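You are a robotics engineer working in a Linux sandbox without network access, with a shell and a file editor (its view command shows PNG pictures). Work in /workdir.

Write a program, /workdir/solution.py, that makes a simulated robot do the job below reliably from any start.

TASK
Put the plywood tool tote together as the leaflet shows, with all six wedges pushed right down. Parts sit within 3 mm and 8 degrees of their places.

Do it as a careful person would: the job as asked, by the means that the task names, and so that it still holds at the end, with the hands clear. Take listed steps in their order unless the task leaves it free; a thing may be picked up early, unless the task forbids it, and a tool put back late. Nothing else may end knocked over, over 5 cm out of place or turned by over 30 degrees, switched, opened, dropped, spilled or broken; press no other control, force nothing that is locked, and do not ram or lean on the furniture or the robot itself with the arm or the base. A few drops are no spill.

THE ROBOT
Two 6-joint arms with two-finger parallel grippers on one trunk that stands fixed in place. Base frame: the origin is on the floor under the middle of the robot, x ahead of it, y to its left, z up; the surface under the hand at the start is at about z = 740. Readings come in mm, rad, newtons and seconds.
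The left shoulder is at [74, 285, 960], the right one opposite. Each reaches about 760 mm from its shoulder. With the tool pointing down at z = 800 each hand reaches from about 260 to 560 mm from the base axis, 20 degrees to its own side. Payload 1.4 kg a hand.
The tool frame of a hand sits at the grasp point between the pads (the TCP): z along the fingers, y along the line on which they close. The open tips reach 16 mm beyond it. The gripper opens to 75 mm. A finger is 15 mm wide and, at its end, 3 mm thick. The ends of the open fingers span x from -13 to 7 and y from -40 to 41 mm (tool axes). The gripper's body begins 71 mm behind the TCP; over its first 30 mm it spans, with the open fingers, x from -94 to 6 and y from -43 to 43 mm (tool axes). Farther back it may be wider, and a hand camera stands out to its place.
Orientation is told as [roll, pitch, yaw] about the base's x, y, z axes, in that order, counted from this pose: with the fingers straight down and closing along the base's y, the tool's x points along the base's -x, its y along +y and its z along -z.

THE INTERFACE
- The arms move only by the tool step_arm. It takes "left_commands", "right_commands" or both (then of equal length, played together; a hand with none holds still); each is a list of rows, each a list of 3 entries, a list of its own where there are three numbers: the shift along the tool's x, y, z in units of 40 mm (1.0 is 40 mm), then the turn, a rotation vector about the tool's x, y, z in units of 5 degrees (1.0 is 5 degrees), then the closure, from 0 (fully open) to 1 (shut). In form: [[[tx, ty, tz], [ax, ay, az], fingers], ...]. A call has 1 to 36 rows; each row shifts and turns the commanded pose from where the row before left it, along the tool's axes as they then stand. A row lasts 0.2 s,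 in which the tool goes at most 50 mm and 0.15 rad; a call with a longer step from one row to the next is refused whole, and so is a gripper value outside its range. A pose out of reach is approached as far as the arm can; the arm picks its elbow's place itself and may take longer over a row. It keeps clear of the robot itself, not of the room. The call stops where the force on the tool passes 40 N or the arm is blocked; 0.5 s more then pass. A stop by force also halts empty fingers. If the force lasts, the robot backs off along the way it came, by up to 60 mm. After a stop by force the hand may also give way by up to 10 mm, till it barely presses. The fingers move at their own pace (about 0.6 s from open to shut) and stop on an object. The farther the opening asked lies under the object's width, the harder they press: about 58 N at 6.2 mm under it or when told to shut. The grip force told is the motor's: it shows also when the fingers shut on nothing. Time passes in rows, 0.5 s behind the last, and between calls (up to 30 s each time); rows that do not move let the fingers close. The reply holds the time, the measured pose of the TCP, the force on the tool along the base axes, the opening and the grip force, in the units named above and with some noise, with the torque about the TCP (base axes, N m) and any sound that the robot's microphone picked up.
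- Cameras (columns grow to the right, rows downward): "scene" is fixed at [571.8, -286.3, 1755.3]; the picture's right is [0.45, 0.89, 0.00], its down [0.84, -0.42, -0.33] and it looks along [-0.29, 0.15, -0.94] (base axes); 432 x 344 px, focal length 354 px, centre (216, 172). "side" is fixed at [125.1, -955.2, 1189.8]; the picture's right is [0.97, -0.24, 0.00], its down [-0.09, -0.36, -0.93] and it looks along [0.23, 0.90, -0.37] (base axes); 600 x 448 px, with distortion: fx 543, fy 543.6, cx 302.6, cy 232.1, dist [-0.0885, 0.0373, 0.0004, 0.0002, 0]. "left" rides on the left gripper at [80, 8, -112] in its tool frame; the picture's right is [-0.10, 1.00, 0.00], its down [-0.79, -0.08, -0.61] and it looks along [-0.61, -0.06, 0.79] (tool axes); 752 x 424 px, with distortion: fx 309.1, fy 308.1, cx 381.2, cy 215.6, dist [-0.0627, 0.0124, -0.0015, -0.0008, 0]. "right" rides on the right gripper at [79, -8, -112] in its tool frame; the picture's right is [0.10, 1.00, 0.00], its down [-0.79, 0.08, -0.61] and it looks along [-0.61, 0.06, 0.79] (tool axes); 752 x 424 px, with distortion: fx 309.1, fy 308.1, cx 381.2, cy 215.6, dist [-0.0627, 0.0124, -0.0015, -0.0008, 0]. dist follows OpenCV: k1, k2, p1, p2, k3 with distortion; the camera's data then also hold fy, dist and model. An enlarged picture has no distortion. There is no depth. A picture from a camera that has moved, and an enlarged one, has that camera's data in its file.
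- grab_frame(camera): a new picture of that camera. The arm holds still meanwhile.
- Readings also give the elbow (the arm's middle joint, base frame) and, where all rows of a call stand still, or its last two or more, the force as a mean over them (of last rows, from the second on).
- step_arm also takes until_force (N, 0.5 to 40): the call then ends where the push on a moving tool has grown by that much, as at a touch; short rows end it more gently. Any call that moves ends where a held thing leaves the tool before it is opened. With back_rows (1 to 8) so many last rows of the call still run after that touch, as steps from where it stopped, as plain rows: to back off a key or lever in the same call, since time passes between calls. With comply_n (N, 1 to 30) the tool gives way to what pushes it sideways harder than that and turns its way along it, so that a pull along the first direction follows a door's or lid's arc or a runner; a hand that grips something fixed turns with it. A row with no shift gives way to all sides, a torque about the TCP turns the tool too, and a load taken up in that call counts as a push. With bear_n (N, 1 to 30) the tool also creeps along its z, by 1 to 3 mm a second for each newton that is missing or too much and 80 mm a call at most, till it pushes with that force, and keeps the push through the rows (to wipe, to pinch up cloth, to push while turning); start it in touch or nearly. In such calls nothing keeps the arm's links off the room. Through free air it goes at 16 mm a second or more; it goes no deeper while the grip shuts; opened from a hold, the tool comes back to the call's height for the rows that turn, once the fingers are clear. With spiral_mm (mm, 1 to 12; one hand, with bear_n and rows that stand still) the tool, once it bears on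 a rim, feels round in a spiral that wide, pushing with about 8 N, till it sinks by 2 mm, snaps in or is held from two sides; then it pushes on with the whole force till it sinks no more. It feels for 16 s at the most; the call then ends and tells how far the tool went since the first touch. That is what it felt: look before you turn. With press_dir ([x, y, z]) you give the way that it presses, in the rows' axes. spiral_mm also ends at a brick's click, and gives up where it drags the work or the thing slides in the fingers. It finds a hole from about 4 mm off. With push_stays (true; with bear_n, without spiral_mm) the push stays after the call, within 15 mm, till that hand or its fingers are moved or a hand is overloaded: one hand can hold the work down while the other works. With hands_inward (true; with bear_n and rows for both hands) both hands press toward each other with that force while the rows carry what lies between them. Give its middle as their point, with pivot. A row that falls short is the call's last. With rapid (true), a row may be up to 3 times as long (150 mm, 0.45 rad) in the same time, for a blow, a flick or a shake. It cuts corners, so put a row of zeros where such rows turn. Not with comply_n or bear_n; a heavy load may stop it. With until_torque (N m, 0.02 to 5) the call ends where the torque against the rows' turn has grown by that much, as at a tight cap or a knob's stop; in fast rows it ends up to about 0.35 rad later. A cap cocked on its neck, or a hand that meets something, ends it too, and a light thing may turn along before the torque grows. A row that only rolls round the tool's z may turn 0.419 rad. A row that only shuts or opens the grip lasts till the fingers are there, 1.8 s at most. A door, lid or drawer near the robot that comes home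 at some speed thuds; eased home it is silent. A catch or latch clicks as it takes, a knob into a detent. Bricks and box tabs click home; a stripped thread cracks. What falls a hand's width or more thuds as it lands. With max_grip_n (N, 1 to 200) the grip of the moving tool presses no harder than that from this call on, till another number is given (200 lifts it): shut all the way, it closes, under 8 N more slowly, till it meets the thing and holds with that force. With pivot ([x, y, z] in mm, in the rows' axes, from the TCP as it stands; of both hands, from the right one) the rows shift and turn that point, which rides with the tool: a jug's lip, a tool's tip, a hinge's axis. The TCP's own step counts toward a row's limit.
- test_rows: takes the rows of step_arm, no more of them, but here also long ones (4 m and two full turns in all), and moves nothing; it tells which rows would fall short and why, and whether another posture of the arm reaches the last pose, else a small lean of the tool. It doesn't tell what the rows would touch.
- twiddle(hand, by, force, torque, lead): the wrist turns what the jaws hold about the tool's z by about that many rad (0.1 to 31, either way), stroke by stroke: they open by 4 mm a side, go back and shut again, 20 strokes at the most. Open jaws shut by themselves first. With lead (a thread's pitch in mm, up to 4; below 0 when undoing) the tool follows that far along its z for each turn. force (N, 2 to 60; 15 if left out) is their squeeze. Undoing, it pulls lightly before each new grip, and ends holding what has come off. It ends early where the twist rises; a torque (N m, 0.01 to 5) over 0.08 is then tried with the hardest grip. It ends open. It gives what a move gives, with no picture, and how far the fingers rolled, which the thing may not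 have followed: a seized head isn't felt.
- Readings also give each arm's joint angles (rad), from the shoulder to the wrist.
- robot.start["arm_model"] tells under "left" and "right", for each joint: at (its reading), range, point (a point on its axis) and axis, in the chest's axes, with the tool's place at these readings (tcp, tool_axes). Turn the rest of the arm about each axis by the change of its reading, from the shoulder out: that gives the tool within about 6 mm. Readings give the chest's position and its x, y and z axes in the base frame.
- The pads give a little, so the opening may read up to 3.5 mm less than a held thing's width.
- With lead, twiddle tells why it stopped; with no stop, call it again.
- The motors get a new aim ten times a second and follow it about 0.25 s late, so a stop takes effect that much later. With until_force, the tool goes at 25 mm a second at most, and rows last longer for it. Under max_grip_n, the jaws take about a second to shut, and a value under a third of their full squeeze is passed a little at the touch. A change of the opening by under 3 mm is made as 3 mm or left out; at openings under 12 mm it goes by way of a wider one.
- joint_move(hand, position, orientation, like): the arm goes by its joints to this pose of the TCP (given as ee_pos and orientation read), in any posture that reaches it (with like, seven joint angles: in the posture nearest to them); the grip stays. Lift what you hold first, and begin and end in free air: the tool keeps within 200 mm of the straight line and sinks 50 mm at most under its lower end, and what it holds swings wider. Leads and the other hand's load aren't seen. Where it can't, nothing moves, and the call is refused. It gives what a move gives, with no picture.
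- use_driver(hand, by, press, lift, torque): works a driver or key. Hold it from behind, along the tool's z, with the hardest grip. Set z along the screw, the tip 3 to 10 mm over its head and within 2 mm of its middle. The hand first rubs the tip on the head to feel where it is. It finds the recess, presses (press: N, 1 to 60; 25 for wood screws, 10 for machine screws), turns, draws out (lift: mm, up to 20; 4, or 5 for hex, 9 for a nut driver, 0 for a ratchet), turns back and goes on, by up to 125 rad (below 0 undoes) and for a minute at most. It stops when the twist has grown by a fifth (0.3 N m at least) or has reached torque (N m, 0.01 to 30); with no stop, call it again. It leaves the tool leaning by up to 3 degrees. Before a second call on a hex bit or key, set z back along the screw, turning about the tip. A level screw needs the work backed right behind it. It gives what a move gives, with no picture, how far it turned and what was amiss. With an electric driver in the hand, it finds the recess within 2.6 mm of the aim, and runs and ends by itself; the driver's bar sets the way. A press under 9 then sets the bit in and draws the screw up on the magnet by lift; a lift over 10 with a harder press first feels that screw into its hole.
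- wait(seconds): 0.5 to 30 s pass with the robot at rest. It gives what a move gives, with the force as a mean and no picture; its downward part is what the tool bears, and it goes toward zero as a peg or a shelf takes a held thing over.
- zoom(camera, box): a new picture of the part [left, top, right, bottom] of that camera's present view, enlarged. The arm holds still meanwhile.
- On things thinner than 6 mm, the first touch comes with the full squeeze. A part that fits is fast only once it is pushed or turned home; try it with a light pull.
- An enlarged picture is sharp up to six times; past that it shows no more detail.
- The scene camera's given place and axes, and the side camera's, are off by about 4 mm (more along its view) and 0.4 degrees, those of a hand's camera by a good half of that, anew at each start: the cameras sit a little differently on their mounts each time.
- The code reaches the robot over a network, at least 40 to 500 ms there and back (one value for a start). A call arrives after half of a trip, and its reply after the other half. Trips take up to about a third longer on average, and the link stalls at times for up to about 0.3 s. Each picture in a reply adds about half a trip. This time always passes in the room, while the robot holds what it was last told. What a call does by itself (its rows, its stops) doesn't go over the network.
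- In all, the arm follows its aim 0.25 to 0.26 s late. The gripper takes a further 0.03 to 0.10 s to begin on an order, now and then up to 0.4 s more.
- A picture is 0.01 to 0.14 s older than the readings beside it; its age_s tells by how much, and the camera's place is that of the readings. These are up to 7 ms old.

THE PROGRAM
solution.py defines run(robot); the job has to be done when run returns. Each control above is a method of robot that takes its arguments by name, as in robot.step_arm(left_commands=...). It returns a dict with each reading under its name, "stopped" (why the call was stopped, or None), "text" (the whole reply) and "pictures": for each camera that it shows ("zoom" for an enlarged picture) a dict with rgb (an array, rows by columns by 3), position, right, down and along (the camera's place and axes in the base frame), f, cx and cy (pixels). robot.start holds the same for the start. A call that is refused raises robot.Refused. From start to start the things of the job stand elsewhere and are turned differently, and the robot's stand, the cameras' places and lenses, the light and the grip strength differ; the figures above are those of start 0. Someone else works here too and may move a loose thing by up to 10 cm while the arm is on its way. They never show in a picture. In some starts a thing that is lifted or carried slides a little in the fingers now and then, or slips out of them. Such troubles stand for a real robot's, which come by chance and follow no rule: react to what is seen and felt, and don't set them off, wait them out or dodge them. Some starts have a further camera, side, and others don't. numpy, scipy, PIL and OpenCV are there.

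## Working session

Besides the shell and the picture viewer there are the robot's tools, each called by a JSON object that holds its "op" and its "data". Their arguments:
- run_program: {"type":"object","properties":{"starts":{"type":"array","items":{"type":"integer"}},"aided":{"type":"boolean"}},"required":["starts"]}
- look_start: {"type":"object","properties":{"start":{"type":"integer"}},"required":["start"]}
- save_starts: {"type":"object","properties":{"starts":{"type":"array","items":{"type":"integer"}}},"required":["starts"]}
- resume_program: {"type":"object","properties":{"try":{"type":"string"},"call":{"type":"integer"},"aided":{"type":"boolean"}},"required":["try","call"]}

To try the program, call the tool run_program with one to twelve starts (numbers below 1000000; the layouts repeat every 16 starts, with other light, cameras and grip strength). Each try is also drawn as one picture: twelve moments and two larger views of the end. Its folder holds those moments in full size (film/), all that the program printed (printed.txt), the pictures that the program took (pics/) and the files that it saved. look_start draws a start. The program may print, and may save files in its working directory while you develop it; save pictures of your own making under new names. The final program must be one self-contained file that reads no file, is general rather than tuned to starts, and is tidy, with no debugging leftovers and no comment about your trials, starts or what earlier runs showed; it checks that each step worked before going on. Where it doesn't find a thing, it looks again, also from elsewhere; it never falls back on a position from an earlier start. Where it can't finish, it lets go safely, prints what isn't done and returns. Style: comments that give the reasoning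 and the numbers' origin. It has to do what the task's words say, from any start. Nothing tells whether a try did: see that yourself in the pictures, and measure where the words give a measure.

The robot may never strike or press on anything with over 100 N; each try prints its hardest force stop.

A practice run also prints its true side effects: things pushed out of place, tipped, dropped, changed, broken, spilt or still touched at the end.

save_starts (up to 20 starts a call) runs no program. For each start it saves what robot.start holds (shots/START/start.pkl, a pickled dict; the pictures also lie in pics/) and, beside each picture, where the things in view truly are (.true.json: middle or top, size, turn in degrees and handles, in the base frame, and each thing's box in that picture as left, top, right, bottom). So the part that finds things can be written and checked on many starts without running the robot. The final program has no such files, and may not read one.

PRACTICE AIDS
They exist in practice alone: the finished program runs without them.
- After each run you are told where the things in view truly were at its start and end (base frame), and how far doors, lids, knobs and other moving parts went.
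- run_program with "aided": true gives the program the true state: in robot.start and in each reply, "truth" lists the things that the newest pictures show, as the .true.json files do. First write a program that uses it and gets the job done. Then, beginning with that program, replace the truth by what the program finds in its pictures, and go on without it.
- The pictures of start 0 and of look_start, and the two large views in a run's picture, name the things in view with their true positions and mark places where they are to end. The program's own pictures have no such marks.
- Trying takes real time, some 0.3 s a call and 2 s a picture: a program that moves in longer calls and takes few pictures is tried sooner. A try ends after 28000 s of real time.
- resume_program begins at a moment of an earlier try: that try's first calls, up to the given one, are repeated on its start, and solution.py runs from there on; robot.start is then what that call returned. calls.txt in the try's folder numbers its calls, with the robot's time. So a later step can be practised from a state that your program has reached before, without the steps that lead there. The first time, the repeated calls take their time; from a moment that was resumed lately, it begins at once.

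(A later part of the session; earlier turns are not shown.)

```bash
cd /workdir; cat src/c_fit.py src/d_kin.py
```

```text
# ---------------------------------------------------------------------------
# Fitting the models' edges to pictures
# ---------------------------------------------------------------------------

class Picture:
    """A picture and the body of the camera that took it; without rgb, one that is only thought of."""

    def __init__(self, data, camera):
        self.camera, self.rgb = camera, data.get("rgb")
        self.f = np.array([data["f"], data.get("fy") or data["f"]], float)
        # The given centre counts from the picture's corner, arrays from the first pixel's middle.
        self.centre = np.array([data["cx"], data["cy"]], float) - 0.5
        self.dist = np.array(data["dist"], float) if data.get("dist") is not None else np.zeros(5)
        self.size = np.array(data["size"] if self.rgb is None else self.rgb.shape[1::-1])
        if self.rgb is not None:
            # Logarithms make an edge in shadow as strong as one in the light. Shadows
            # hardly change the two colour ratios, so these count for more.
            r, g, b = cv2.split(np.log(cv2.GaussianBlur(self.rgb.astype(np.float32), (0, 0), 0.7) + 25))
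            self.tones = cv2.merge([(r + g + b) / 3, 1.2 * (r - b), 1.2 * (r - g)])

    def project(self, points):
        """Pixels and depths of points of the base frame."""
        local = apply(inv(self.camera.T), points)
        depth = local[..., 2]
        xy = np.clip(local[..., :2] / np.maximum(depth, 1.0)[..., None], -2, 2)
        x, y = xy[..., 0], xy[..., 1]
        k1, k2, p1, p2, k3 = self.dist
        r2 = x * x + y * y
        radial = 1 + r2 * (k1 + r2 * (k2 + r2 * k3))
        bent = np.stack([x * radial + 2 * p1 * x * y + p2 * (r2 + 2 * x * x),
                         y * radial + p1 * (r2 + 2 * y * y) + 2 * p2 * x * y], -1)
        return bent * self.f + self.centre, depth

    def within(self, pixels, depth, border=2):
        return (depth > 25) & (pixels > border).all(-1) & (pixels < self.size - 1 - border).all(-1)

    def rays(self, pixels):
        """Directions, in the base frame, of pixels (n, 2)."""
        K = np.array([[self.f[0], 0, self.centre[0]], [0, self.f[1], self.centre[1]], [0, 0, 1]])
        xy = cv2.undistortPoints(np.asarray(pixels, float).reshape(-1, 1, 2), K, self.dist)[:, 0]
        return np.c_[xy, np.ones(len(xy))] @ self.camera.T[:3, :3].T

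    def sample(self, image, pixels):
        pixels = pixels.astype(np.float32)
        return cv2.remap(image, pixels[..., 0], pixels[..., 1], cv2.INTER_LINEAR, borderMode=cv2.BORDER_REPLICATE)


def lens_of(data):
    return {**{key: data.get(key) for key in ("f", "fy", "cx", "cy", "dist")}, "size": data["rgb"].shape[1::-1]}


def unhidden(eye, points, bodies):
    """Which points none of the bodies hides from the eye."""
    seen = np.ones(len(points), bool)
    rays = points - eye
    lengths = norm(rays, axis=1)
    for body in bodies:
        T = body.T
        middle = apply(T, body.shape.middle) - eye
        nearest = rays * (np.clip(rays @ middle / lengths ** 2, 0, 1))[:, None]
        near = seen & (norm(nearest - middle, axis=1) < body.shape.radius + body.margin + 1)
        if near.any():
            back = inv(T)
            seen[near] = ~body.shape.hides(apply(back, eye), apply(back, points[near]), body.margin)
    return seen


def loose(shift, degrees, axes=None, pivot=(0, 0, 0)):
    """How far a pose may be off (one sigma), as columns of twists. The numbers
    hold along and about the given axes; the turns go round pivot, which is
    told from the body's origin in base axes."""
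    axes = np.eye(3) if axes is None else axes[:3, :3]
    shift, turn = np.broadcast_to(shift, 3), np.broadcast_to(degrees, 3) * DEG
    columns = [np.r_[axes[:, i] * shift[i], 0, 0, 0] for i in range(3) if shift[i]]
    columns += [turn[i] * np.r_[cross(np.asarray(pivot, float), axes[:, i]), axes[:, i]] for i in range(3) if turn[i]]
    return np.array(columns).T


def on_table(shift, degrees):
    return loose((shift, shift, 0), (0, 0, degrees))


class Fit:
    """Moves the free bodies (a dict of body: twists from loose()) till the edges
    of the shown bodies lie on edges in the pictures. Ply layers and shadows give
    false edges, so each model point keeps several candidates, and many poses
    are tried before the best few are polished."""

    PEAKS = 6           # candidate edges kept for a model point
    CLUTTER = 0.25      # strength that explains a point no better than chance
    WEIGHT = 0.25       # neighbouring points share their errors, so each counts a quarter

    def __init__(self, pictures, shown, hiding, free, tries=3):
        self.pictures, self.shown, self.hiding = pictures, shown, hiding
        self.free = sorted(free, key=lambda b: sum(b.rides_on(other) for other in free))
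        self.basis = [free[b] for b in self.free]
        self.before = [(b.local, b.T[:3, :3]) for b in self.free]
        ends = np.cumsum([0] + [b.shape[1] for b in self.basis])
        self.spans = [slice(a, b) for a, b in zip(ends, ends[1:])]
        self.size = ends[-1]
        self.random = np.random.default_rng(0)
        if tries:
            self._solve(tries)

    def undo(self):
        for body, (local, _) in zip(self.free, self.before):
            body.local = local

    def _place(self, z):
        self.undo()
        for body, basis, span in zip(self.free, self.basis, self.spans):
            body.T = twisted(body.T, basis @ z[span])

    def _points(self, picture):
        """Visible edge points: pixels, normals, lengths, px per mm, derivatives, owners, places."""
        camera = picture.camera.T
        eye = camera[:3, 3]
        rows, owners = [], []
        for k, body in enumerate(self.shown):
            T, e = body.T, body.shape.edge
            to_eye = apply(inv(T), eye) - e[:, :3]
            facing = np.maximum((to_eye * e[:, 6:9]).sum(1), (to_eye * e[:, 9:12]).sum(1))
            e = e[facing > 0.03 * norm(to_eye, axis=1)]
            rows.append(np.hstack([apply(T, e[:, :3]), e[:, 3:6] @ T[:3, :3].T * e[:, 12:]]))
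            owners.append(np.full(len(e), k))
        rows, owners = np.vstack(rows), np.concatenate(owners)
        pixels, depth = picture.project(rows[:, :3])
        span = picture.project(rows[:, :3] + rows[:, 3:] / 2)[0] - picture.project(rows[:, :3] - rows[:, 3:] / 2)[0]
        keep = picture.within(pixels, depth) & (norm(span, axis=1) > 1.0)
        keep[keep] = unhidden(eye, rows[keep, :3], self.hiding)
        points, owners, pixels, depth, span = rows[keep, :3], owners[keep], pixels[keep], depth[keep], span[keep]
        normal = span[:, ::-1] * (-1, 1) / norm(span, axis=1)[:, None]
        slope = np.stack([((picture.project(points + 0.1 * a)[0] - pixels) * normal).sum(1) * 10 for a in (X, Y, Z)], 1)
        J = np.zeros((len(points), self.size))
        for body, basis, columns in zip(self.free, self.basis, self.spans):
            sign = np.array([b.rides_on(body) for b in self.shown], float)[owners] - picture.camera.rides_on(body)
            J[:, columns] = sign[:, None] * np.hstack([slope, cross(points - body.T[:3, 3], slope)]) @ basis
        return pixels, normal, span, picture.f[0] / depth, J, owners, points

    def _peaks(self, picture, pixels, normal, span, reach):
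        """The strongest edges across each model point: offsets in pixels and strengths from 0 to 1."""
        most = int(min(max(reach.max(), self.PEAKS), 120)) + 2
        offsets = np.arange(-most - 1, most + 2)
        line = pixels[:, None] + offsets[None, :, None] * normal[:, None]
        profile = sum(picture.sample(picture.tones, line + t * span[:, None]) for t in (-0.32, -0.16, 0, 0.16, 0.32)) / 5
        step = norm(profile[:, 2:] - profile[:, :-2], axis=2)
        left, here, right = step[:, :-2], step[:, 1:-1], step[:, 2:]
        offsets = offsets[2:-2]
        peak = (here > left) & (here >= right) & (np.abs(offsets) <= reach[:, None])
        strength = np.where(peak, here ** 2 / (here ** 2 + 0.07 ** 2), 0)
        best = np.argsort(-strength * (1 - 0.3 * np.abs(offsets) / reach[:, None]), axis=1)[:, :self.PEAKS]
        place = offsets + 0.5 * (right - left) / np.maximum(2 * here - left - right, 1e-6)
        return np.take_along_axis(place, best, 1), np.take_along_axis(strength, best, 1)

    def _measure(self, z, spread):
        """Looks for edges round the pose z, as far as a covariance of z says they may be."""
        self._place(z)
        found = []
        for picture in self.pictures:
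            pixels, normal, span, scale, J, owners, points = self._points(picture)
            if len(pixels):
                # Half a pixel of noise, and 0.2 mm of rounding on the real edges.
                fine = np.hypot(0.5, 0.2 * scale)
                doubt = np.sqrt(((J @ spread) * J).sum(1))
                place, strength = self._peaks(picture, pixels, normal, span, 3 * doubt + 4 * fine + 1)
                found.append((place + (J @ z)[:, None], strength, J, fine, doubt, owners, points))
        if not found:
            return False
        self.place, self.strength, self.J, self.fine, self.doubt, self.owners, self.points = map(np.concatenate, zip(*found))
        return True

    def _match(self, zs, width, rows=slice(None)):
        miss = (self.place[rows][None] - (zs @ self.J[rows].T)[..., None]).astype(np.float32)
        like = self.strength[rows].astype(np.float32) * np.exp(-0.5 * (miss / width[rows, None].astype(np.float32)) ** 2)
        return miss, like

    def _score(self, zs, width, rows=slice(None), stride=1):
        like = self._match(zs, width, rows)[1].max(2)
        return self.WEIGHT * stride * np.log1p(like / self.CLUTTER).sum(1) - 0.5 * (zs ** 2).sum(1)

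    def _descend(self, zs, width, steps):
        for _ in range(steps):
            miss, like = self._match(zs, width)
            total = like.sum(2) + self.CLUTTER
            weight = self.WEIGHT * (1 - self.CLUTTER / total) / width ** 2
            pull = self.WEIGHT * (like * miss).sum(2) / total / width ** 2
            H = (self.J.T * weight[:, None]) @ self.J + np.eye(self.size)
            zs = zs + np.linalg.solve(H, (pull @ self.J - zs)[..., None])[..., 0]
        return zs, H

    def _search(self, z, spread, count, keep):
        """The best distinct poses near z, from count random ones."""
        zs = z + self.random.standard_normal((count, self.size)) @ np.linalg.cholesky(spread).T * 1.2
        zs[0] = z
        stride = max(1, len(self.J) // 250)
        scores = self._score(zs, np.hypot(self.fine, 0.35 * self.doubt), slice(None, None, stride), stride)
        scores[0] = np.inf
        zs = zs[np.argsort(-scores)]
        for share, survivors in ((0.35, 24), (0.17, 16), (0.08, 10), (0.03, 8)):
            width = np.hypot(self.fine, share * self.doubt)
            zs = self._descend(zs[:survivors], width, 3)[0]
            zs = zs[np.argsort(-self._score(zs, width))]
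            moved = zs @ self.J.T / width
            zs = zs[[k for k in range(len(zs)) if all(np.abs(moved[k] - m).mean() > 0.3 for m in moved[:k])]]
        return zs[:keep]

    def _solve(self, tries):
        self.z, self.spread = np.zeros(self.size), np.eye(self.size)
        self.score, self.support, self.hits = 0.0, np.zeros(0), np.zeros(0, int)
        if not self._measure(self.z, self.spread):
            return
        first = np.linalg.inv((self.J.T / np.hypot(2 * self.fine, 0.2 * self.doubt) ** 2) @ self.J * 8 / len(self.J)
                              + np.eye(self.size))
        results = []
        for z in self._search(self.z, self.spread, 400, tries):
            if self._measure(z, first):
                z = self._search(z, first, 60, 1)[0]
                if self._measure(z, 1e-6 * first):
                    zs, H = self._descend(z[None], self.fine, 4)
                    like = self._match(zs, 1.5 * self.fine)[1][0].max(1)
                    results.append((self._score(zs, self.fine)[0], zs[0], np.linalg.inv(H[0]), like, self.owners))
        if results:
            self.score, self.z, self.spread, self.support, self.hits = max(results, key=lambda r: r[0])
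        self._place(self.z)

    def foreseen(self):
        """The covariance that the pictures would give if half of the edges in view were found."""
        H = np.eye(self.size)
        for picture in self.pictures:
            scale, J = self._points(picture)[3:5]
            H += 0.5 * self.WEIGHT * (J.T / np.hypot(0.5, 0.2 * scale) ** 2) @ J
        return np.linalg.inv(H)

    def seen(self, body):
        """How many of the body's edge points are in view, and the share of them that lie on an edge."""
        mine = self.support[self.hits == self.shown.index(body)]
        return len(mine), float((mine > 0.25).mean()) if len(mine) else 0.0


# ---------------------------------------------------------------------------
# Kinematics. Lengths and ranges are those of robot.start["arm_model"]. The six
# angles are: swing about the upright, shoulder, elbow and wrist pitch, wrist
# yaw, and roll; with the last two the same way round for both arms.
# ---------------------------------------------------------------------------

SHOULDER_OUT, UPPER_ARM, WRIST_LINK = 20.0, 264.0, 74.0
FOREARM, FOREARM_BEND = np.hypot(245, 60), np.arctan2(60, 245)
WRIST_TO_TCP = np.array([44.0, 0.0, 166.3])     # tool axes
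LOWEST = np.array([-148, -88, 2, -88, -88, -118]) * DEG
HIGHEST = np.array([148, 118, 175, 88, 88, 118]) * DEG


def forward(q, foot):
    """Tool poses, joint points and joint axes for angles q (..., 6); foot lies on the first axis."""
    swing, shoulder, elbow, pitch, yaw, roll = np.moveaxis(np.asarray(q, float), -1, 0)[..., None]
    out = np.cos(swing) * X + np.sin(swing) * Y
    side = np.cos(swing) * Y - np.sin(swing) * X
    forearm = shoulder + elbow - FOREARM_BEND
    tilt = shoulder + elbow + pitch - np.pi / 2
    link, under = np.cos(tilt) * out - np.sin(tilt) * Z, -np.sin(tilt) * out - np.cos(tilt) * Z
    z, across = np.cos(yaw) * link + np.sin(yaw) * side, np.cos(yaw) * side - np.sin(yaw) * link
    x, y = np.cos(roll) * under + np.sin(roll) * across, np.cos(roll) * across - np.sin(roll) * under
    p1 = foot + SHOULDER_OUT * out
    p2 = p1 + UPPER_ARM * (np.sin(shoulder) * out + np.cos(shoulder) * Z)
    p3 = p2 + FOREARM * (np.sin(forearm) * out + np.cos(forearm) * Z)
    wrist = p3 + WRIST_LINK * link
    T = np.zeros(x.shape[:-1] + (4, 4))
    T[..., :3, :3] = np.stack([x, y, z], -1)
    T[..., :3, 3] = wrist + T[..., :3, :3] @ WRIST_TO_TCP
    T[..., 3, 3] = 1
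    points = np.stack([foot + 0 * out, p1, p2, p3, wrist, wrist], -2)
    return T, points, np.stack([Z + 0 * out, side, side, side, -under, z], -2)


def inverse(T, foot):
    """The angles, elbow up, for tool poses (..., 4, 4); NaN where the arm is too short."""
    x, y, z = (T[..., :3, i] for i in range(3))
    wrist = T[..., :3, 3] - T[..., :3, :3] @ WRIST_TO_TCP - foot
    swing = np.arctan2(wrist[..., 1], wrist[..., 0])
    out = np.cos(swing)[..., None] * X + np.sin(swing)[..., None] * Y
    side = cross(Z, out)
    yaw = np.arcsin(np.clip((z * side).sum(-1), -1, 1))
    roll = np.arctan2((x * side).sum(-1), (y * side).sum(-1))
    tilt = np.pi / 2 - np.arctan2((z * out).sum(-1), -z[..., 2])
    a = (wrist * out).sum(-1) - SHOULDER_OUT - WRIST_LINK * np.cos(tilt)
    b = wrist[..., 2] + WRIST_LINK * np.sin(tilt)
    fold = (a * a + b * b - UPPER_ARM ** 2 - FOREARM ** 2) / (2 * UPPER_ARM * FOREARM)
    fold = np.arccos(np.where(np.abs(fold) < 1, fold, np.nan))
    shoulder = np.arctan2(a, b) - np.arctan2(FOREARM * np.sin(fold), UPPER_ARM + FOREARM * np.cos(fold))
    elbow = fold + FOREARM_BEND
    return np.stack([swing, shoulder, elbow, tilt - shoulder - elbow + np.pi / 2, yaw, roll], -1)


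def jacobian(q, foot):
    T, points, axes = forward(q, foot)
    return np.hstack([cross(axes, T[:3, 3] - points), axes]).T


def spare(q):
    """The least angle left to any joint's stop, or to a stretched elbow."""
    left = np.minimum(q - LOWEST, HIGHEST - q).min(-1)
    return np.nan_to_num(np.minimum(left, (q[..., 2] - FOREARM_BEND) / 2 - 5 * DEG), nan=-1.0)
```

```bash
cd /workdir; cat src/e_arm.py
```

```text
# ---------------------------------------------------------------------------
# The robot's own shape, in tool axes, measured in pictures of it
# ---------------------------------------------------------------------------

FINGERTIP = 16.0        # beyond the TCP
# Sections of a finger: z, x of the flat side, x of the web's edge, inner and outer y.
FINGER_CUTS = np.array([(16, 5.1, -6.6, 0, 3.1), (-11, 5.5, -30.9, 1, 7.9), (-50, 6.4, -62.6, 3, 23.2)])


def finger_shape(sign):
    rings = [box(web, flat, sign * inner, sign * outer, z, z) for z, flat, web, inner, outer in FINGER_CUTS]
    base = box(-96, 7, sign * 3, sign * 24, -66, -50)
    shape = Shape([np.vstack(rings[:2]), np.vstack(rings[1:]), base], 3)
    # Only the long edges near the tip are sharp enough to be fitted.
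    e = shape.edge
    shape.edge = e[(np.abs(e[:, 5]) > 0.3) & (e[:, 2] > np.where(e[:, 0] > 0, -50, -30))]
    return shape


def finger_points():
    """Points on both faces of the finger on the +y side, 8 mm apart at most so that no ply slips between."""
    back = np.array([-16, -9, -2, 4, 11, 20, 30, 41, 48, 53, 63])
    webs = np.array([-7, -13, -19, -25, -32, -40, -50, -63, -78, -96, -96])
    points = []
    for z, web in zip(-back, webs):
        flat, inner, outer = (np.interp(-z, -FINGER_CUTS[:, 0], FINGER_CUTS[:, i]) for i in (1, 3, 4))
        points += [(x, y, z) for x in np.linspace(web, flat, int((flat - web) / 8) + 2) for y in (inner, outer)]
    return np.array(points)


FINGERS = [finger_shape(1), finger_shape(-1)]
FINGER_POINTS = finger_points()
PALM = Shape([box(-96, 8, -45, 45, -88, -63), box(-73, -15, -27, 27, -195, -88)])
STALK = Shape([box(-15, 72, -10, 10, -126, -116), box(71, 102, -19, 19, -137, -105)])
# Rails, motor, stalk and camera as balls: x, y, z, radius.
PALM_BALLS = np.array([(x, y, -76, 13) for x in np.linspace(-85, -4, 6) for y in np.linspace(-33, 33, 5)] +
                      [(-44, 0, z, 31) for z in (-105, -130, -155, -180)] + [(-84, 0, -95, 16)] +
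                      [(x, 0, -121, 11) for x in (-5, 15, 35, 55)] + [(87, y, -121, 18) for y in (-8, 8)])
# Upper arm, forearm and wrist, each with x along it from its first joint and y along that joint's axis.
LINKS = [Shape([box(-45, 305, -42, 42, -38, 38)]), Shape([box(0, 285, -38, 38, -35, 50)]),
         Shape([box(0, 107, -34, 34, -30, 97)])]
# The beam that carries the arms, with their two mounts and the post of the head.
TRUNK = Shape([box(-80, 165, -432, 432, -165, -110), box(-80, -10, -35, 35, -110, 600),
               box(20, 100, 260, 340, -110, -30), box(20, 100, -340, -260, -110, -30)])


# ---------------------------------------------------------------------------
# An arm: where its hand truly is, and how it is moved
# ---------------------------------------------------------------------------

STIFFNESS = np.array([80, 80, 80, 10, 10, 10.0])        # N m/rad, from pressing on the table
# Shaking the aim by a little more than each joint's friction lag keeps the joints
# from sticking. The signs make neighbouring joints cancel at the TCP.
SHAKE = np.array([0.55, 1.5, -1.0, 1.2, -1.2, 1.1]) * DEG
SHIFT_TURN = np.r_[1, 1, 1, DEG, DEG, DEG]
# The error between read and true pose: usual value and spread of each group of six
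# numbers, from fitting the hand cameras' poses in many postures.
ERRORS = np.array([
    (np.r_[0, 0, 0, 0, -0.8, 0] * SHIFT_TURN, np.r_[5, 4, 2.5, 0.3, 0.4, 0.4] * SHIFT_TURN),    # the arm's foot
    (np.zeros(6), np.r_[0.5, 0.6, 0.8, 1.3, 2, 2.7] * DEG),                                     # joint zeros
    (np.r_[0.15, 0.04, 0.03, 0.4, 0.6, 0.35] * DEG, np.r_[0.1, 0.02, 0.02, 0.15, 0.25, 0.2] * DEG),     # give per N m
    (np.r_[0.14, 0, 0, 0.06, 0.04, 0.04] * DEG, np.r_[0.06, 0.01, 0.01, 0.03, 0.04, 0.04] * DEG),       # play
    (np.zeros(6), np.r_[0.7, 0.7, 1, 0.25, 0.25, 0.25] * SHIFT_TURN),                           # the hand on the wrist
    (np.zeros(6), np.r_[0.6, 0.6, 0.6, 0.13, 0.13, 0.13] * SHIFT_TURN)])                        # the rest, near here
HERE = slice(30, 36)


def holding_torques(q):
    """What the motors need to carry the arm (N m); the masses are estimates."""
    T, points, axes = forward(q, np.zeros(3))
    places = np.array([points[1:3].mean(0), points[2:4].mean(0), points[4], apply(T, (-44, 0, -105))])
    carried = np.array([1.2, 1.0, 0.5, 0.9]) * (np.array([1, 2, 3, 5]) >= np.arange(6)[:, None])
    return 9.81e-3 * (carried * (cross(places - points[:, None], Z) * axes[:, None]).sum(2)).sum(1)


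def link_frames(q, foot):
    """Frames of the three LINKS: (..., 3, 4, 4)."""
    _, points, axes = forward(q, foot)
    x = points[..., 2:5, :] - points[..., 1:4, :]
    x /= norm(x, axis=-1, keepdims=True)
    y = axes[..., 1:4, :]
    T = np.zeros(x.shape[:-1] + (4, 4))
    T[..., :3, :] = np.stack([x, y, cross(x, y), points[..., 1:4, :]], -1)
    T[..., 3, 3] = 1
    return T


def camera_pose(data):
    u, _, v = np.linalg.svd(np.array([data["right"], data["down"], data["along"]]).T)
    return pose(data["position"], u @ v)


def eased(count):
    """count steps from 0 to 1 that begin and end at half pace."""
    pace = np.ones(count)
    pace[[0, -1]] = 0.5
    return np.cumsum(pace) / pace.sum()


class Arm:
    def __init__(self, robot, side):
        start = robot.start
        self.robot, self.side, self.other = robot, side, None
        self.sign = 1 if side == "left" else -1
        self.foot = np.array(start["chest position"]) + np.array(start["arm_model"][side]["point"][0]) * (1, 1, 0)
        self.error, self.doubt = ERRORS[:, 0].flatten(), np.diag(ERRORS[:, 1].flatten() ** 2)
        self.hand = Body(side + " hand", PALM, margin=2)
        self.camera = Body(side, None, inv(self.read_pose(start)) @ camera_pose(start["pictures"][side]), self.hand)
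        self.fingers = [Body("finger", shape, parent=self.hand, margin=1) for shape in FINGERS]
        self.stalk = Body("stalk", STALK, parent=self.hand, margin=3)
        self.links = [Body("link", shape, margin=8) for shape in LINKS]
        self.bodies = [self.hand, self.stalk] + self.fingers + self.links
        self.q = self.aim = inverse(self.read_pose(start), self.foot)
        self.bias = np.zeros(6)     # what the aim has to lie beyond the angles wanted
        self.opening, self.held = 75.0, None
        self.busy = False           # holding something down, or about to set a part in
        self.note(start)

    def read_pose(self, reply):
        R = Rotation.from_euler("xyz", reply[self.side + "_orientation"]).as_matrix()
        return pose(reply[self.side + "_ee_pos"], R @ TOOL_DOWN)

    def note(self, reply):
        """Takes in new readings. What pictures told about the error just here fades with the way gone."""
        q = inverse(self.read_pose(reply), self.foot)
        gone = np.abs(q - self.q).max()
        if gone > 0.15 * DEG:
            kept = 0.85 * np.exp(-gone / (25 * DEG))
            self.error[HERE] *= kept
            self.doubt[HERE] *= kept
            self.doubt[:, HERE] *= kept
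            self.doubt[HERE, HERE] += (1 - kept ** 2) * np.diag(ERRORS[5, 1] ** 2)
        self.q, self.gap = q, reply[self.side + "_finger_gap"]
        for finger, sign in zip(self.fingers, (1, -1)):
            finger.local = pose(Y * sign * self.gap / 2)
        self.show(q, self.aim - q)

    def show(self, q, strain=0):
        """Puts the arm's bodies where they are at these readings."""
        self.hand.T = self.true_pose(q, strain)
        for link, T in zip(self.links, link_frames(q + self.error[6:12], self.foot)):
            link.T = T

    def _model(self, q, strain):
        base, zeros, give, play, wrist, here = self.error.reshape(6, 6)
        torque = STIFFNESS * strain + holding_torques(q)
        slack = np.tanh(torque / (STIFFNESS * 0.25 * DEG))      # play is taken up within a quarter degree of strain
        q = q + zeros - give * torque - play * slack
        T = forward(q, self.foot)[0] @ pose(wrist[:3], rot(wrist[3:]))
        return twisted(twisted(T, base, self.foot), here), q, torque, slack

    def true_pose(self, q, strain=0):
        return self._model(q, strain)[0]

    def _slopes(self):
        """How the hand's twist depends on the error's numbers."""
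        T, q, torque, slack = self._model(self.q, self.aim - self.q)
        J = jacobian(q, self.foot)
        return np.hstack([loose(1, 1 / DEG, None, self.foot - T[:3, 3]), J, -J * torque, -J * slack,
                          loose(1, 1 / DEG, T), np.eye(6)])

    def looseness(self):
        H = self._slopes()
        return np.linalg.cholesky(H @ self.doubt @ H.T)

    def learn(self, basis, z, spread):
        """A Kalman step: a fit has found the hand at basis @ z from where it was thought to be."""
        gain = self.doubt @ self._slopes().T @ np.linalg.inv(basis).T
        self.error = self.error + gain @ z
        self.doubt = self.doubt - gain @ (np.eye(6) - spread) @ gain.T
        self.show(self.q, self.aim - self.q)

    def rough_angles(self, T):
        """Readings for many hand poses at once, right but for the small errors."""
        return inverse(T, self.foot) - self.error[6:12]

    def angles(self, T):
        """The readings at which the hand truly is at T."""
        q, wanted = self.rough_angles(T), inverse(T, self.foot)
        for _ in range(3):
            if np.isfinite(q).all():
                q = q + wanted - inverse(self.true_pose(q, self.bias), self.foot)
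        if not spare(q) > -3 * DEG:
            raise Trouble(f"the {self.side} hand can't reach {T[:3, 3].round()}")
        return q

    def run(self, path):
        """Plays aims, one a row. Returns why it was stopped, or None."""
        poses = [forward(self.aim, self.foot)[0]]
        for a, b in zip([self.aim] + list(path), path):
            step = difference(forward(b, self.foot)[0], poses[-1])
            count = int(max(norm(step[:3]) / 45, norm(step[3:]) / 0.135)) + 1     # a tenth under a row's limits
            poses += list(forward(a + np.outer(np.arange(1, count + 1) / count, b - a), self.foot)[0])
        steps = [inv(a) @ b for a, b in zip(poses, poses[1:])]
        rows = [[(s[:3, 3] / 40).tolist(), (rotvec(s) / (5 * DEG)).tolist(), 1 - self.opening / 75] for s in steps]
        for first in range(0, len(rows), 36):
            reply = self.robot.step_arm(**{self.side + "_commands": rows[first:first + 36]})
            self.aim = inverse(poses[min(first + 36, len(rows))], self.foot)
            self.note(reply)
            self.other.note(reply)
            if reply["stopped"]:
                self.reset_aim(self.read_pose(reply))
                return reply["stopped"]
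        return None

    def reset_aim(self, T):
        """After a stop the aim is unknown; a move by the joints to where the hand is sets it anew."""
        self.aim = inverse(T, self.foot)
        try:
            orientation = Rotation.from_matrix(T[:3, :3] @ TOOL_DOWN).as_euler("xyz")
            self.note(self.robot.joint_move(hand=self.side, position=T[:3, 3].tolist(), orientation=orientation.tolist()))
        except self.robot.Refused:
            pass

    def follow(self, corners):
        """Moves by the joints through the corners."""
        corners = np.array([self.q] + list(corners))
        fine = np.vstack([corners[:1]] + [np.linspace(a, b, 9)[1:] for a, b in zip(corners, corners[1:])])
        poses = forward(fine, self.foot)[0]
        steps = np.array([difference(b, a) for a, b in zip(poses, poses[1:])])
        rows = np.r_[0, np.cumsum(np.maximum(norm(steps[:, :3], axis=1) / 40, norm(steps[:, 3:], axis=1) / 0.125))]
        self.bias = self.bias * np.exp(-rows[-1] / 15)
        at = eased(int(rows[-1]) + 2) * rows[-1]
        return self.run(np.stack([np.interp(at, rows, column) for column in fine.T], 1) + self.bias)

    def line(self, T, pace=20.0, shake=0.0, calm=0, force=np.zeros(3)):
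        """Moves straight to the true pose T at pace mm a row, shaking the aim by a share of SHAKE;
        calm more rows let the shaking die down there. force (N) is what it then presses with."""
        start = self.hand.T
        way = difference(T, start)
        count = int(max(norm(way[:3]), 300 * norm(way[3:])) / pace) + 1
        path = [self.angles(twisted(start, way * share)) for share in eased(count)]
        path = np.array(path + path[-1:] * (calm + bool(shake)))
        wrench = np.r_[force, cross(FINGERTIP * T[:3, 2], force)]
        push = jacobian(path[-1], self.foot).T @ wrench / 1000 / STIFFNESS
        swings = np.r_[np.full(count, shake), np.linspace(shake, 0.2 * shake, calm), [0] * bool(shake)]
        swings *= (-1) ** np.arange(len(path))
        rising = np.minimum(np.arange(1, len(path) + 1) / max(count, 4), 1) if len(path) > 3 else np.ones(len(path))
        return self.run(path + self.bias + np.outer(swings, SHAKE) + np.outer(rising, push))

    def settle(self, T, miss, tries=3):
        """Comes to rest at T, again and again till miss() is under 1."""
        for _ in range(tries):
            stopped = self.line(T, 10, 1.0, 6)
            if stopped:
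                return stopped
            if miss() < 1:
                break
            # What is left is part load and part chance, so half of it goes into the bias.
            self.bias = np.clip(self.bias + 0.5 * (self.angles(T) - self.q), -1.5 * DEG, 1.5 * DEG)
        return None

    def relax(self):
        """Takes the strain out, so that nothing springs when the fingers open."""
        return self.run([(self.aim + self.q) / 2, self.q + self.bias])

    def set_opening(self, opening):
        self.opening = opening
        return self.run([self.aim])

    def balls(self, q, opening, load=True):
        """The arm at angles q (n, 6) as balls: centres (n, m, 3) and radii (m)."""
        q = np.atleast_2d(q) + self.error[6:12]
        fingers = FINGER_POINTS + Y * opening / 2
        points = [fingers, fingers * (1, -1, 1)]
        if load and self.held:
            points.append(apply(self.held.local, self.held.shape.outline))
        points = np.vstack(points)
        local = np.vstack([points, PALM_BALLS[:, :3]])
        T, joints, axes = forward(q, self.foot)
        along = np.linspace(0.2, 1, 5)[:, None]
        arm = np.concatenate([joints[:, None, 1] + (0.5 + along / 2) * (joints[:, None, 2] - joints[:, None, 1]),
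                              joints[:, None, 2] + along * (joints[:, None, 3] - joints[:, None, 2]),
                              joints[:, None, 4] + 62 * axes[:, None, 4]], 1)
        centres = np.concatenate([local @ T[:, :3, :3].transpose(0, 2, 1) + T[:, None, :3, 3], arm], 1)
        return centres, np.r_[np.zeros(len(points)), PALM_BALLS[:, 3], np.full(11, 45.0)]
```

```bash
cd /workdir; cat src/f_find.py src/g_bench.py; cat dev/lib.py
```

```text
# ---------------------------------------------------------------------------
# Finding things whose place is not known
# ---------------------------------------------------------------------------

GRID = 3.0          # mm between the places tried
TURNS = 12          # directions into which edges are sorted


def edge_maps(picture, xs, ys, z):
    """How much each grid point of the level plane z looks like an edge, for each direction of its normal."""
    points = np.stack(list(np.meshgrid(xs, ys, indexing="ij")) + [np.full((len(xs), len(ys)), z)], -1)
    pixels, depth = picture.project(points)
    shown = picture.within(pixels, depth, 3)
    cell = GRID * picture.f[0] / np.median(depth[shown]) if shown.any() else 1.0
    flat = picture.sample(cv2.GaussianBlur(picture.tones, (0, 0), max(0.3 * cell, 0.1)), pixels)
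    gx, gy = np.gradient(flat, axis=(0, 1))
    xx, xy, yy = (gx * gx).sum(2), (gx * gy).sum(2), (gy * gy).sum(2)
    maps = []
    for angle in np.arange(TURNS) * np.pi / TURNS:
        c, s = np.cos(angle), np.sin(angle)
        across = c * c * xx + 2 * c * s * xy + s * s * yy
        like = (across / (across + 0.04 ** 2) * (across / (xx + yy + 1e-9)) ** 4 * shown).astype(np.float32)
        like = cv2.dilate(like, np.ones((3, 3), np.uint8))
        # An edge counts for less where there are many, as on the leaflet.
        maps.append(np.round(100 * (like - cv2.blur(like, (13, 13)))).astype(np.int16))
    return maps


def likely_places(picture, members, area, turn=2 * np.pi, keep=3):
    """The best poses on the table, within area (x0, x1, y0, y1), for shapes at poses relative to one another."""
    bodies = [Body("", shape, T) for shape, T in members]
    rows = []
    for body in bodies:
        T, e = body.T, body.shape.edge
        e = np.hstack([apply(T, e[:, :3])] + [e[:, k:k + 3] @ T[:3, :3].T for k in (3, 6, 9)])
        rows.append(e[(np.abs(e[:, 5]) < 0.01) & (np.maximum(e[:, 8], e[:, 11]) > 0.4)])
    rows = np.vstack(rows)
    rows = rows[unhidden(3000 * Z, rows[:, :3], bodies)]
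    levels, counts = np.unique(rows[:, 2].round(), return_counts=True)
    levels = levels[counts >= 0.04 * len(rows)]
    rows = rows[np.isin(rows[:, 2].round(), levels)]
    rows = rows[np.random.default_rng(0).permutation(len(rows))[:110]]
    rim = int(norm(rows[:, :2], axis=1).max() / GRID) + 2
    xs, ys = (np.arange(a - rim * GRID, b + rim * GRID, GRID) for a, b in (area[:2], area[2:]))
    maps = {z: edge_maps(picture, xs, ys, TABLE + z) for z in levels}
    nx, ny = len(xs) - 2 * rim, len(ys) - 2 * rim
    best, best_yaw = np.full((nx, ny), -10 ** 4, np.int16), np.zeros((nx, ny))
    for yaw in np.arange(0, turn, 2 * GRID / (rim * GRID)):
        R = rot(Z * yaw)
        cells = np.round(rows[:, :3] @ R[:2].T / GRID).astype(int) + rim
        bins = np.round((np.arctan2(rows[:, 4], rows[:, 3]) + yaw + np.pi / 2) / np.pi * TURNS).astype(int) % TURNS
        total = np.zeros((nx, ny), np.int16)
        for (i, j), k, z in zip(cells, bins, rows[:, 2].round()):
            total += maps[z][k][i:i + nx, j:j + ny]
        best_yaw[total > best] = yaw
        best = np.maximum(best, total)
    places = []
    for _ in range(keep):
        i, j = np.unravel_index(best.argmax(), best.shape)
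        places.append(flat_pose(xs[i + rim], ys[j + rim], TABLE, best_yaw[i, j]))
        best[max(i - 3, 0):i + 4, max(j - 3, 0):j + 4] = -10 ** 4
    return places


# ---------------------------------------------------------------------------
# The bench: what is known to be on it, looking at it, and moving over it
# ---------------------------------------------------------------------------

def clearance(centres, radii, bodies, most=30.0):
    """The room, up to most, between each ball (poses, balls) and the table or any of the bodies."""
    points, radii = centres.reshape(-1, 3), np.tile(radii, len(centres))
    room = np.minimum(points[:, 2] - TABLE - radii, most)
    low, high = points.min(0) - most - radii.max(), points.max(0) + most + radii.max()
    for body in bodies:
        T, shape = body.T, body.shape
        middle = apply(T, shape.middle)
        if norm(middle - np.clip(middle, low, high)) < shape.radius:
            local = apply(inv(T), points)
            near = np.maximum(shape.low - local, local - shape.high).max(1) - radii < most
            if near.any():
                room[near] = np.minimum(room[near], shape.distance(local[near]) - radii[near])
    return room.reshape(centres.shape[:2])


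def travel_time(a, b):
    """A rough measure, in rad, of the way between angles."""
    return (np.abs(a - b) * (1.5, 1.5, 1.2, 1, 1, 1)).max(-1)


class Bench:
    def __init__(self, robot):
        start = robot.start
        self.robot = robot
        self.arms = left, right = Arm(robot, "left"), Arm(robot, "right")
        left.other, right.other = right, left
        self.scene = Body("scene", None, camera_pose(start["pictures"]["scene"]))
        self.lenses = {name: lens_of(start["pictures"][name]) for name in ("scene", "left", "right")}
        self.trunk = Body("trunk", TRUNK, pose(start["chest position"]), margin=5)
        self.things = []
        self.random = np.random.default_rng(0)

    # Looking

    def hiders(self):
        return self.things + [self.trunk] + self.arms[0].bodies + self.arms[1].bodies

    def zoom_box(self, camera, points, margin):
        """The part of the camera's picture that holds the points with margin mm around them."""
        whole = Picture(self.lenses[camera.name], camera)
        pixels, depth = whole.project(np.atleast_2d(points))
        low, high = pixels.min(0), pixels.max(0)
        share = ((high - low + 2 * margin * whole.f / max(depth.min(), 50)) / whole.size).max()
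        half = np.clip(share, 1 / 6, 1) * whole.size / 2        # a picture is sharp up to six times
        middle = np.clip((low + high) / 2, half, whole.size - half)
        return np.r_[middle - half, middle + half].round()

    def picture(self, camera, points=None, margin=30):
        if points is None:
            return Picture(self.robot.grab_frame(camera=camera.name)["pictures"][camera.name], camera)
        box = self.zoom_box(camera, points, margin).astype(int).tolist()
        return Picture(self.robot.zoom(camera=camera.name, box=box)["pictures"]["zoom"], camera)

    def imagined(self, camera, points=None, margin=30):
        lens = self.lenses[camera.name]
        if points is not None:
            box = self.zoom_box(camera, points, margin)
            times = lens["size"][0] / (box[2] - box[0])
            lens = {"f": lens["f"] * times, "cx": (lens["cx"] - box[0]) * times, "cy": (lens["cy"] - box[1]) * times,
                    "size": lens["size"]}
        return Picture(lens, camera)

    def in_view(self, pictures):
        return [thing for thing in self.things if thing.shape is not LEAFLET and any(
            p.within(*p.project(apply(thing.T, thing.shape.outline))).sum() > 3 for p in pictures)]

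    def fit(self, pictures, free=None, tries=2):
        """Fits the hands, the things on the table and the free bodies to the pictures. The
        things on the table are a little loose even where nothing has moved them."""
        shown = self.in_view(pictures)
        if not shown:
            raise Trouble("nothing known is in view")
        roots = [t for t in self.things if t.parent is None and any(s.rides_on(t) for s in shown)]
        arms = [a for a in self.arms if any(p.camera is a.camera for p in pictures) or a.held in shown]
        bases = {**{t: on_table(0.4, 0.25) for t in roots}, **{a.hand: a.looseness() for a in arms}, **(free or {})}
        fit = Fit(pictures, shown, self.hiders(), bases, tries)
        for arm in arms:
            span = fit.spans[fit.free.index(arm.hand)]
            arm.learn(bases[arm.hand], fit.z[span], fit.spread[span, span])
        return fit

    # Moving

    def obstacles(self, arm, but=(), other=True):
        bodies = [t for t in self.things if t is not arm.held and t not in but] + [self.trunk]
        return bodies + arm.other.bodies if other else [b for b in bodies if b is not arm.other.held]

    def room(self, arm, q, bodies, opening=None):
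        """The least room round the arm and what it holds, at each of the angles q."""
        centres, radii = arm.balls(q, arm.opening if opening is None else opening)
        return clearance(centres, radii, bodies).min(1)

    def raised(self, arm, q, height):
        """Angles that have the hand so much higher, drawn in as far as that needs."""
        T = forward(q, arm.foot)[0]
        inward = unit((arm.foot - T[:3, 3]) * (1, 1, 0))
        tried = inverse(np.array([shifted(T, height * Z + back * inward) for back in range(0, 200, 20)]), arm.foot)
        good = spare(tried) > min(spare(q), 5 * DEG) - DEG
        return tried[good.argmax()] if good.any() else q

    def route(self, arm, goal, bodies):
        """Corners of a way by the joints that keeps 20 mm clear, or gains room from where it begins
        and ends. The straight way is tried first, then ever higher ones, then detours."""
        def is_clear(corners):
            path = np.vstack([arm.q] + [np.linspace(a, b, int(travel_time(a, b) / (2.5 * DEG)) + 2)[1:]
                                        for a, b in zip([arm.q] + corners, corners)])
            gone = np.r_[0, np.cumsum(travel_time(path[1:], path[:-1]))]
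            room = self.room(arm, path, bodies)
            return (room >= np.minimum(np.minimum(room[0] + 60 * gone, room[-1] + 60 * (gone[-1] - gone)), 20) - 1).all()

        if is_clear([goal]):
            return [goal]
        ways = [[self.raised(arm, arm.q, a), self.raised(arm, goal, b)]
                for a, b in itertools.product((0, 50, 110, 190), repeat=2)][1:]
        detours = [[a, np.clip((a + b) / 2 + self.random.normal(0, (0.35, 0.4, 0.3, 0.4, 0.4, 0.5)),
                               LOWEST + 0.1, HIGHEST - 0.1), b] for a, b in ways for _ in range(12)]
        for options in (ways, [d for d in detours if spare(d[1]) > 0]):
            for corners in sorted(options, key=lambda c: travel_time(np.array([arm.q] + c), np.array(c + [goal])).sum()):
                if is_clear(corners + [goal]):
                    return corners + [goal]
        return None

    def travel(self, arm, goal):
        """Takes the arm to the angles, after sending the other away if that is in the way."""
        bodies = self.obstacles(arm)
        corners = self.room(arm, goal, arm.other.bodies)[0] > 20 and self.route(arm, goal, bodies)
        if not corners and not arm.other.busy:
            self.park(arm.other)
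            corners = self.route(arm, goal, bodies)
        if not corners:
            raise Trouble(f"the {arm.side} arm has no free way")
        stopped = arm.follow(corners)
        if stopped:
            raise Trouble(stopped)

    def park(self, arm, swing=15):
        """Draws the arm in with the fingers down, 280 mm over the table, swung so far to its own side."""
        goal = np.array([arm.sign * swing, -20, 105, 85, 0, 0]) * DEG
        if travel_time(arm.q, goal) > 4 * DEG:
            corners = self.route(arm, goal, self.obstacles(arm))
            if not corners:
                raise Trouble(f"the {arm.side} arm has no free way")
            arm.follow(corners)

    def viewpoints(self, arm, point, near, far, lowest):
        """Angles at which the hand's camera has the point in the free part of its picture."""
        count = 6000
        low, high = (-np.pi, lowest * DEG, -np.pi, -20 * DEG, -22 * DEG), (np.pi, np.pi / 2, np.pi, 0, 22 * DEG)
        azimuth, height, spin, tip, pan = self.random.uniform(low, high, (count, 5)).T
        toward = Rotation.from_euler("ZYZ", np.c_[azimuth, np.pi / 2 + height, spin])
        T = np.tile(np.eye(4), (count, 1, 1))
        T[:, :3, :3] = (toward * Rotation.from_euler("XY", np.c_[tip, pan])).as_matrix()
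        T[:, :3, 3] = point - toward.apply(Z) * self.random.uniform(near, far, (count, 1))
        q = arm.rough_angles(T @ inv(arm.camera.local))
        return q[spare(q) > 10 * DEG]

    def best_of(self, arm, options, is_free, cost, count=30):
        """Of the first options that are free, taken by their nearness, the one whose cost
        is least while the arm is imagined there."""
        way = travel_time(options, arm.q)
        order = np.argsort(way + self.random.uniform(0, 1.5, len(way)))
        best, rated = (np.inf, None), 0
        for chunk in np.array_split(order[:1200], 40):
            for k in chunk[is_free(options[chunk])] if len(chunk) and rated < count else []:
                arm.show(options[k])
                best = min(best, (cost() + 0.15 * way[k], k), key=lambda b: b[0])
                rated += 1
        arm.show(arm.q, arm.aim - arm.q)
        return None if best[1] is None else options[best[1]]

    def go_and_see(self, arm, points, near, far, lowest=45):
        """Brings the hand's camera to where it sees most of the points."""
        def missed():
            view = self.imagined(arm.camera)
            seen = view.within(*view.project(points), 15) & unhidden(arm.camera.T[:3, 3], points, self.hiders())
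            return 4 * (1 - seen.mean())

        if arm.opening < 75 and not arm.held:
            arm.set_opening(75)
        bodies = self.obstacles(arm, other=arm.other.busy)
        q = self.best_of(arm, self.viewpoints(arm, points.mean(0), near, far, lowest),
                         lambda qs: self.room(arm, qs, bodies) > 25, missed, 60)
        if q is None:
            raise Trouble(f"the {arm.side} camera can't get a view")
        self.travel(arm, q)
        return self.picture(arm.camera)


import glob,os,sys,pickle,time
_ns=globals()
for _f in sorted(glob.glob('/workdir/src/*.py')):
    exec(compile(open(_f).read(),_f,'exec'),_ns)
np.set_printoptions(precision=2,suppress=True,linewidth=200)
from PIL import Image
def cam_T(p):
    U,_,V=np.linalg.svd(np.array([p['right'],p['down'],p['along']]).T)
    return pose(p['position'],U@V)
def read_T(r,side): return pose(r[side+'_ee_pos'],Rotation.from_euler('xyz',r[side+'_orientation']).as_matrix()@TOOL_DOWN)
def overlay(fit,k=0,s=1.0,gamma=.75):
    pic=fit.pictures[k]
    im=cv2.resize((255*(pic.rgb/255.)**gamma).astype(np.uint8),None,fx=s,fy=s,interpolation=cv2.INTER_CUBIC)
    pixels,normal,span,scale,J,owners,points=fit._points(pic)
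    if len(pixels):
        fine=np.hypot(.5,.2*scale)
        pl,st=fit._peaks(pic,pixels,normal,span,3*fine+1)
        ok=(st*np.exp(-.5*(pl/1.5/fine[:,None])**2)).max(1)>.25
        for p,d,o in zip(pixels,span,ok):
            a=((p-d*.25+.5)*s-.5)*16;b=((p+d*.25+.5)*s-.5)*16
            cv2.line(im,tuple(int(v) for v in a),tuple(int(v) for v in b),(0,255,0) if o else (255,0,255),1,cv2.LINE_AA,4)
    return im
def sheet(ims,out,cols=2):
    h=max(i.shape[0] for i in ims);w=max(i.shape[1] for i in ims);rows=(len(ims)+cols-1)//cols
    M=np.zeros((h*rows,w*cols,3),np.uint8)
    for k,i in enumerate(ims): M[k//cols*h:k//cols*h+i.shape[0],k%cols*w:k%cols*w+i.shape[1]]=i
    Image.fromarray(M).save(out)
def truth_T(t):
    c=np.array(t['centre']);y=t['yaw']*DEG;n=t['name']
    if n=='handle bar': return flat_pose(*c,y)
    if n=='wedge':
        if t['tilt']<10: return flat_pose(c[0],c[1],c[2]-2.5,y)
        return None
    if 'holder' in n: y+=np.pi/2
    return flat_pose(c[0],c[1],t['foot_top_z'][0],y)
SH={'tote floor':FLOOR,'handle bar':BAR,'tote end':END,'tote side':SIDE,'tote divider':DIVIDER,'wedge':WEDGE,'wedge block':BLOCK}
def truth_bodies(s):
    sys.path.insert(0,'/workdir');import json
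    T={}
    for f in sorted(glob.glob(f'/workdir/shots/{s%16}/pics/*.true.json')):
        for t in json.load(open(f))['things']: T[(t['name'],tuple(t['centre']))]=t
    out=[]
    for t in T.values():
        if t['name'] in SH and truth_T(t) is not None:
            b=Body(t['name'],SH[t['name']],truth_T(t));out.append(b)
            if t['name']=='tote side': out.append(Body('holder',HOLDER,shifted(b.T,-9*Z)))
            if t['name']=='handle bar': out.append(Body('rest',REST,shifted(b.T,-27*Z)))
    return out
```

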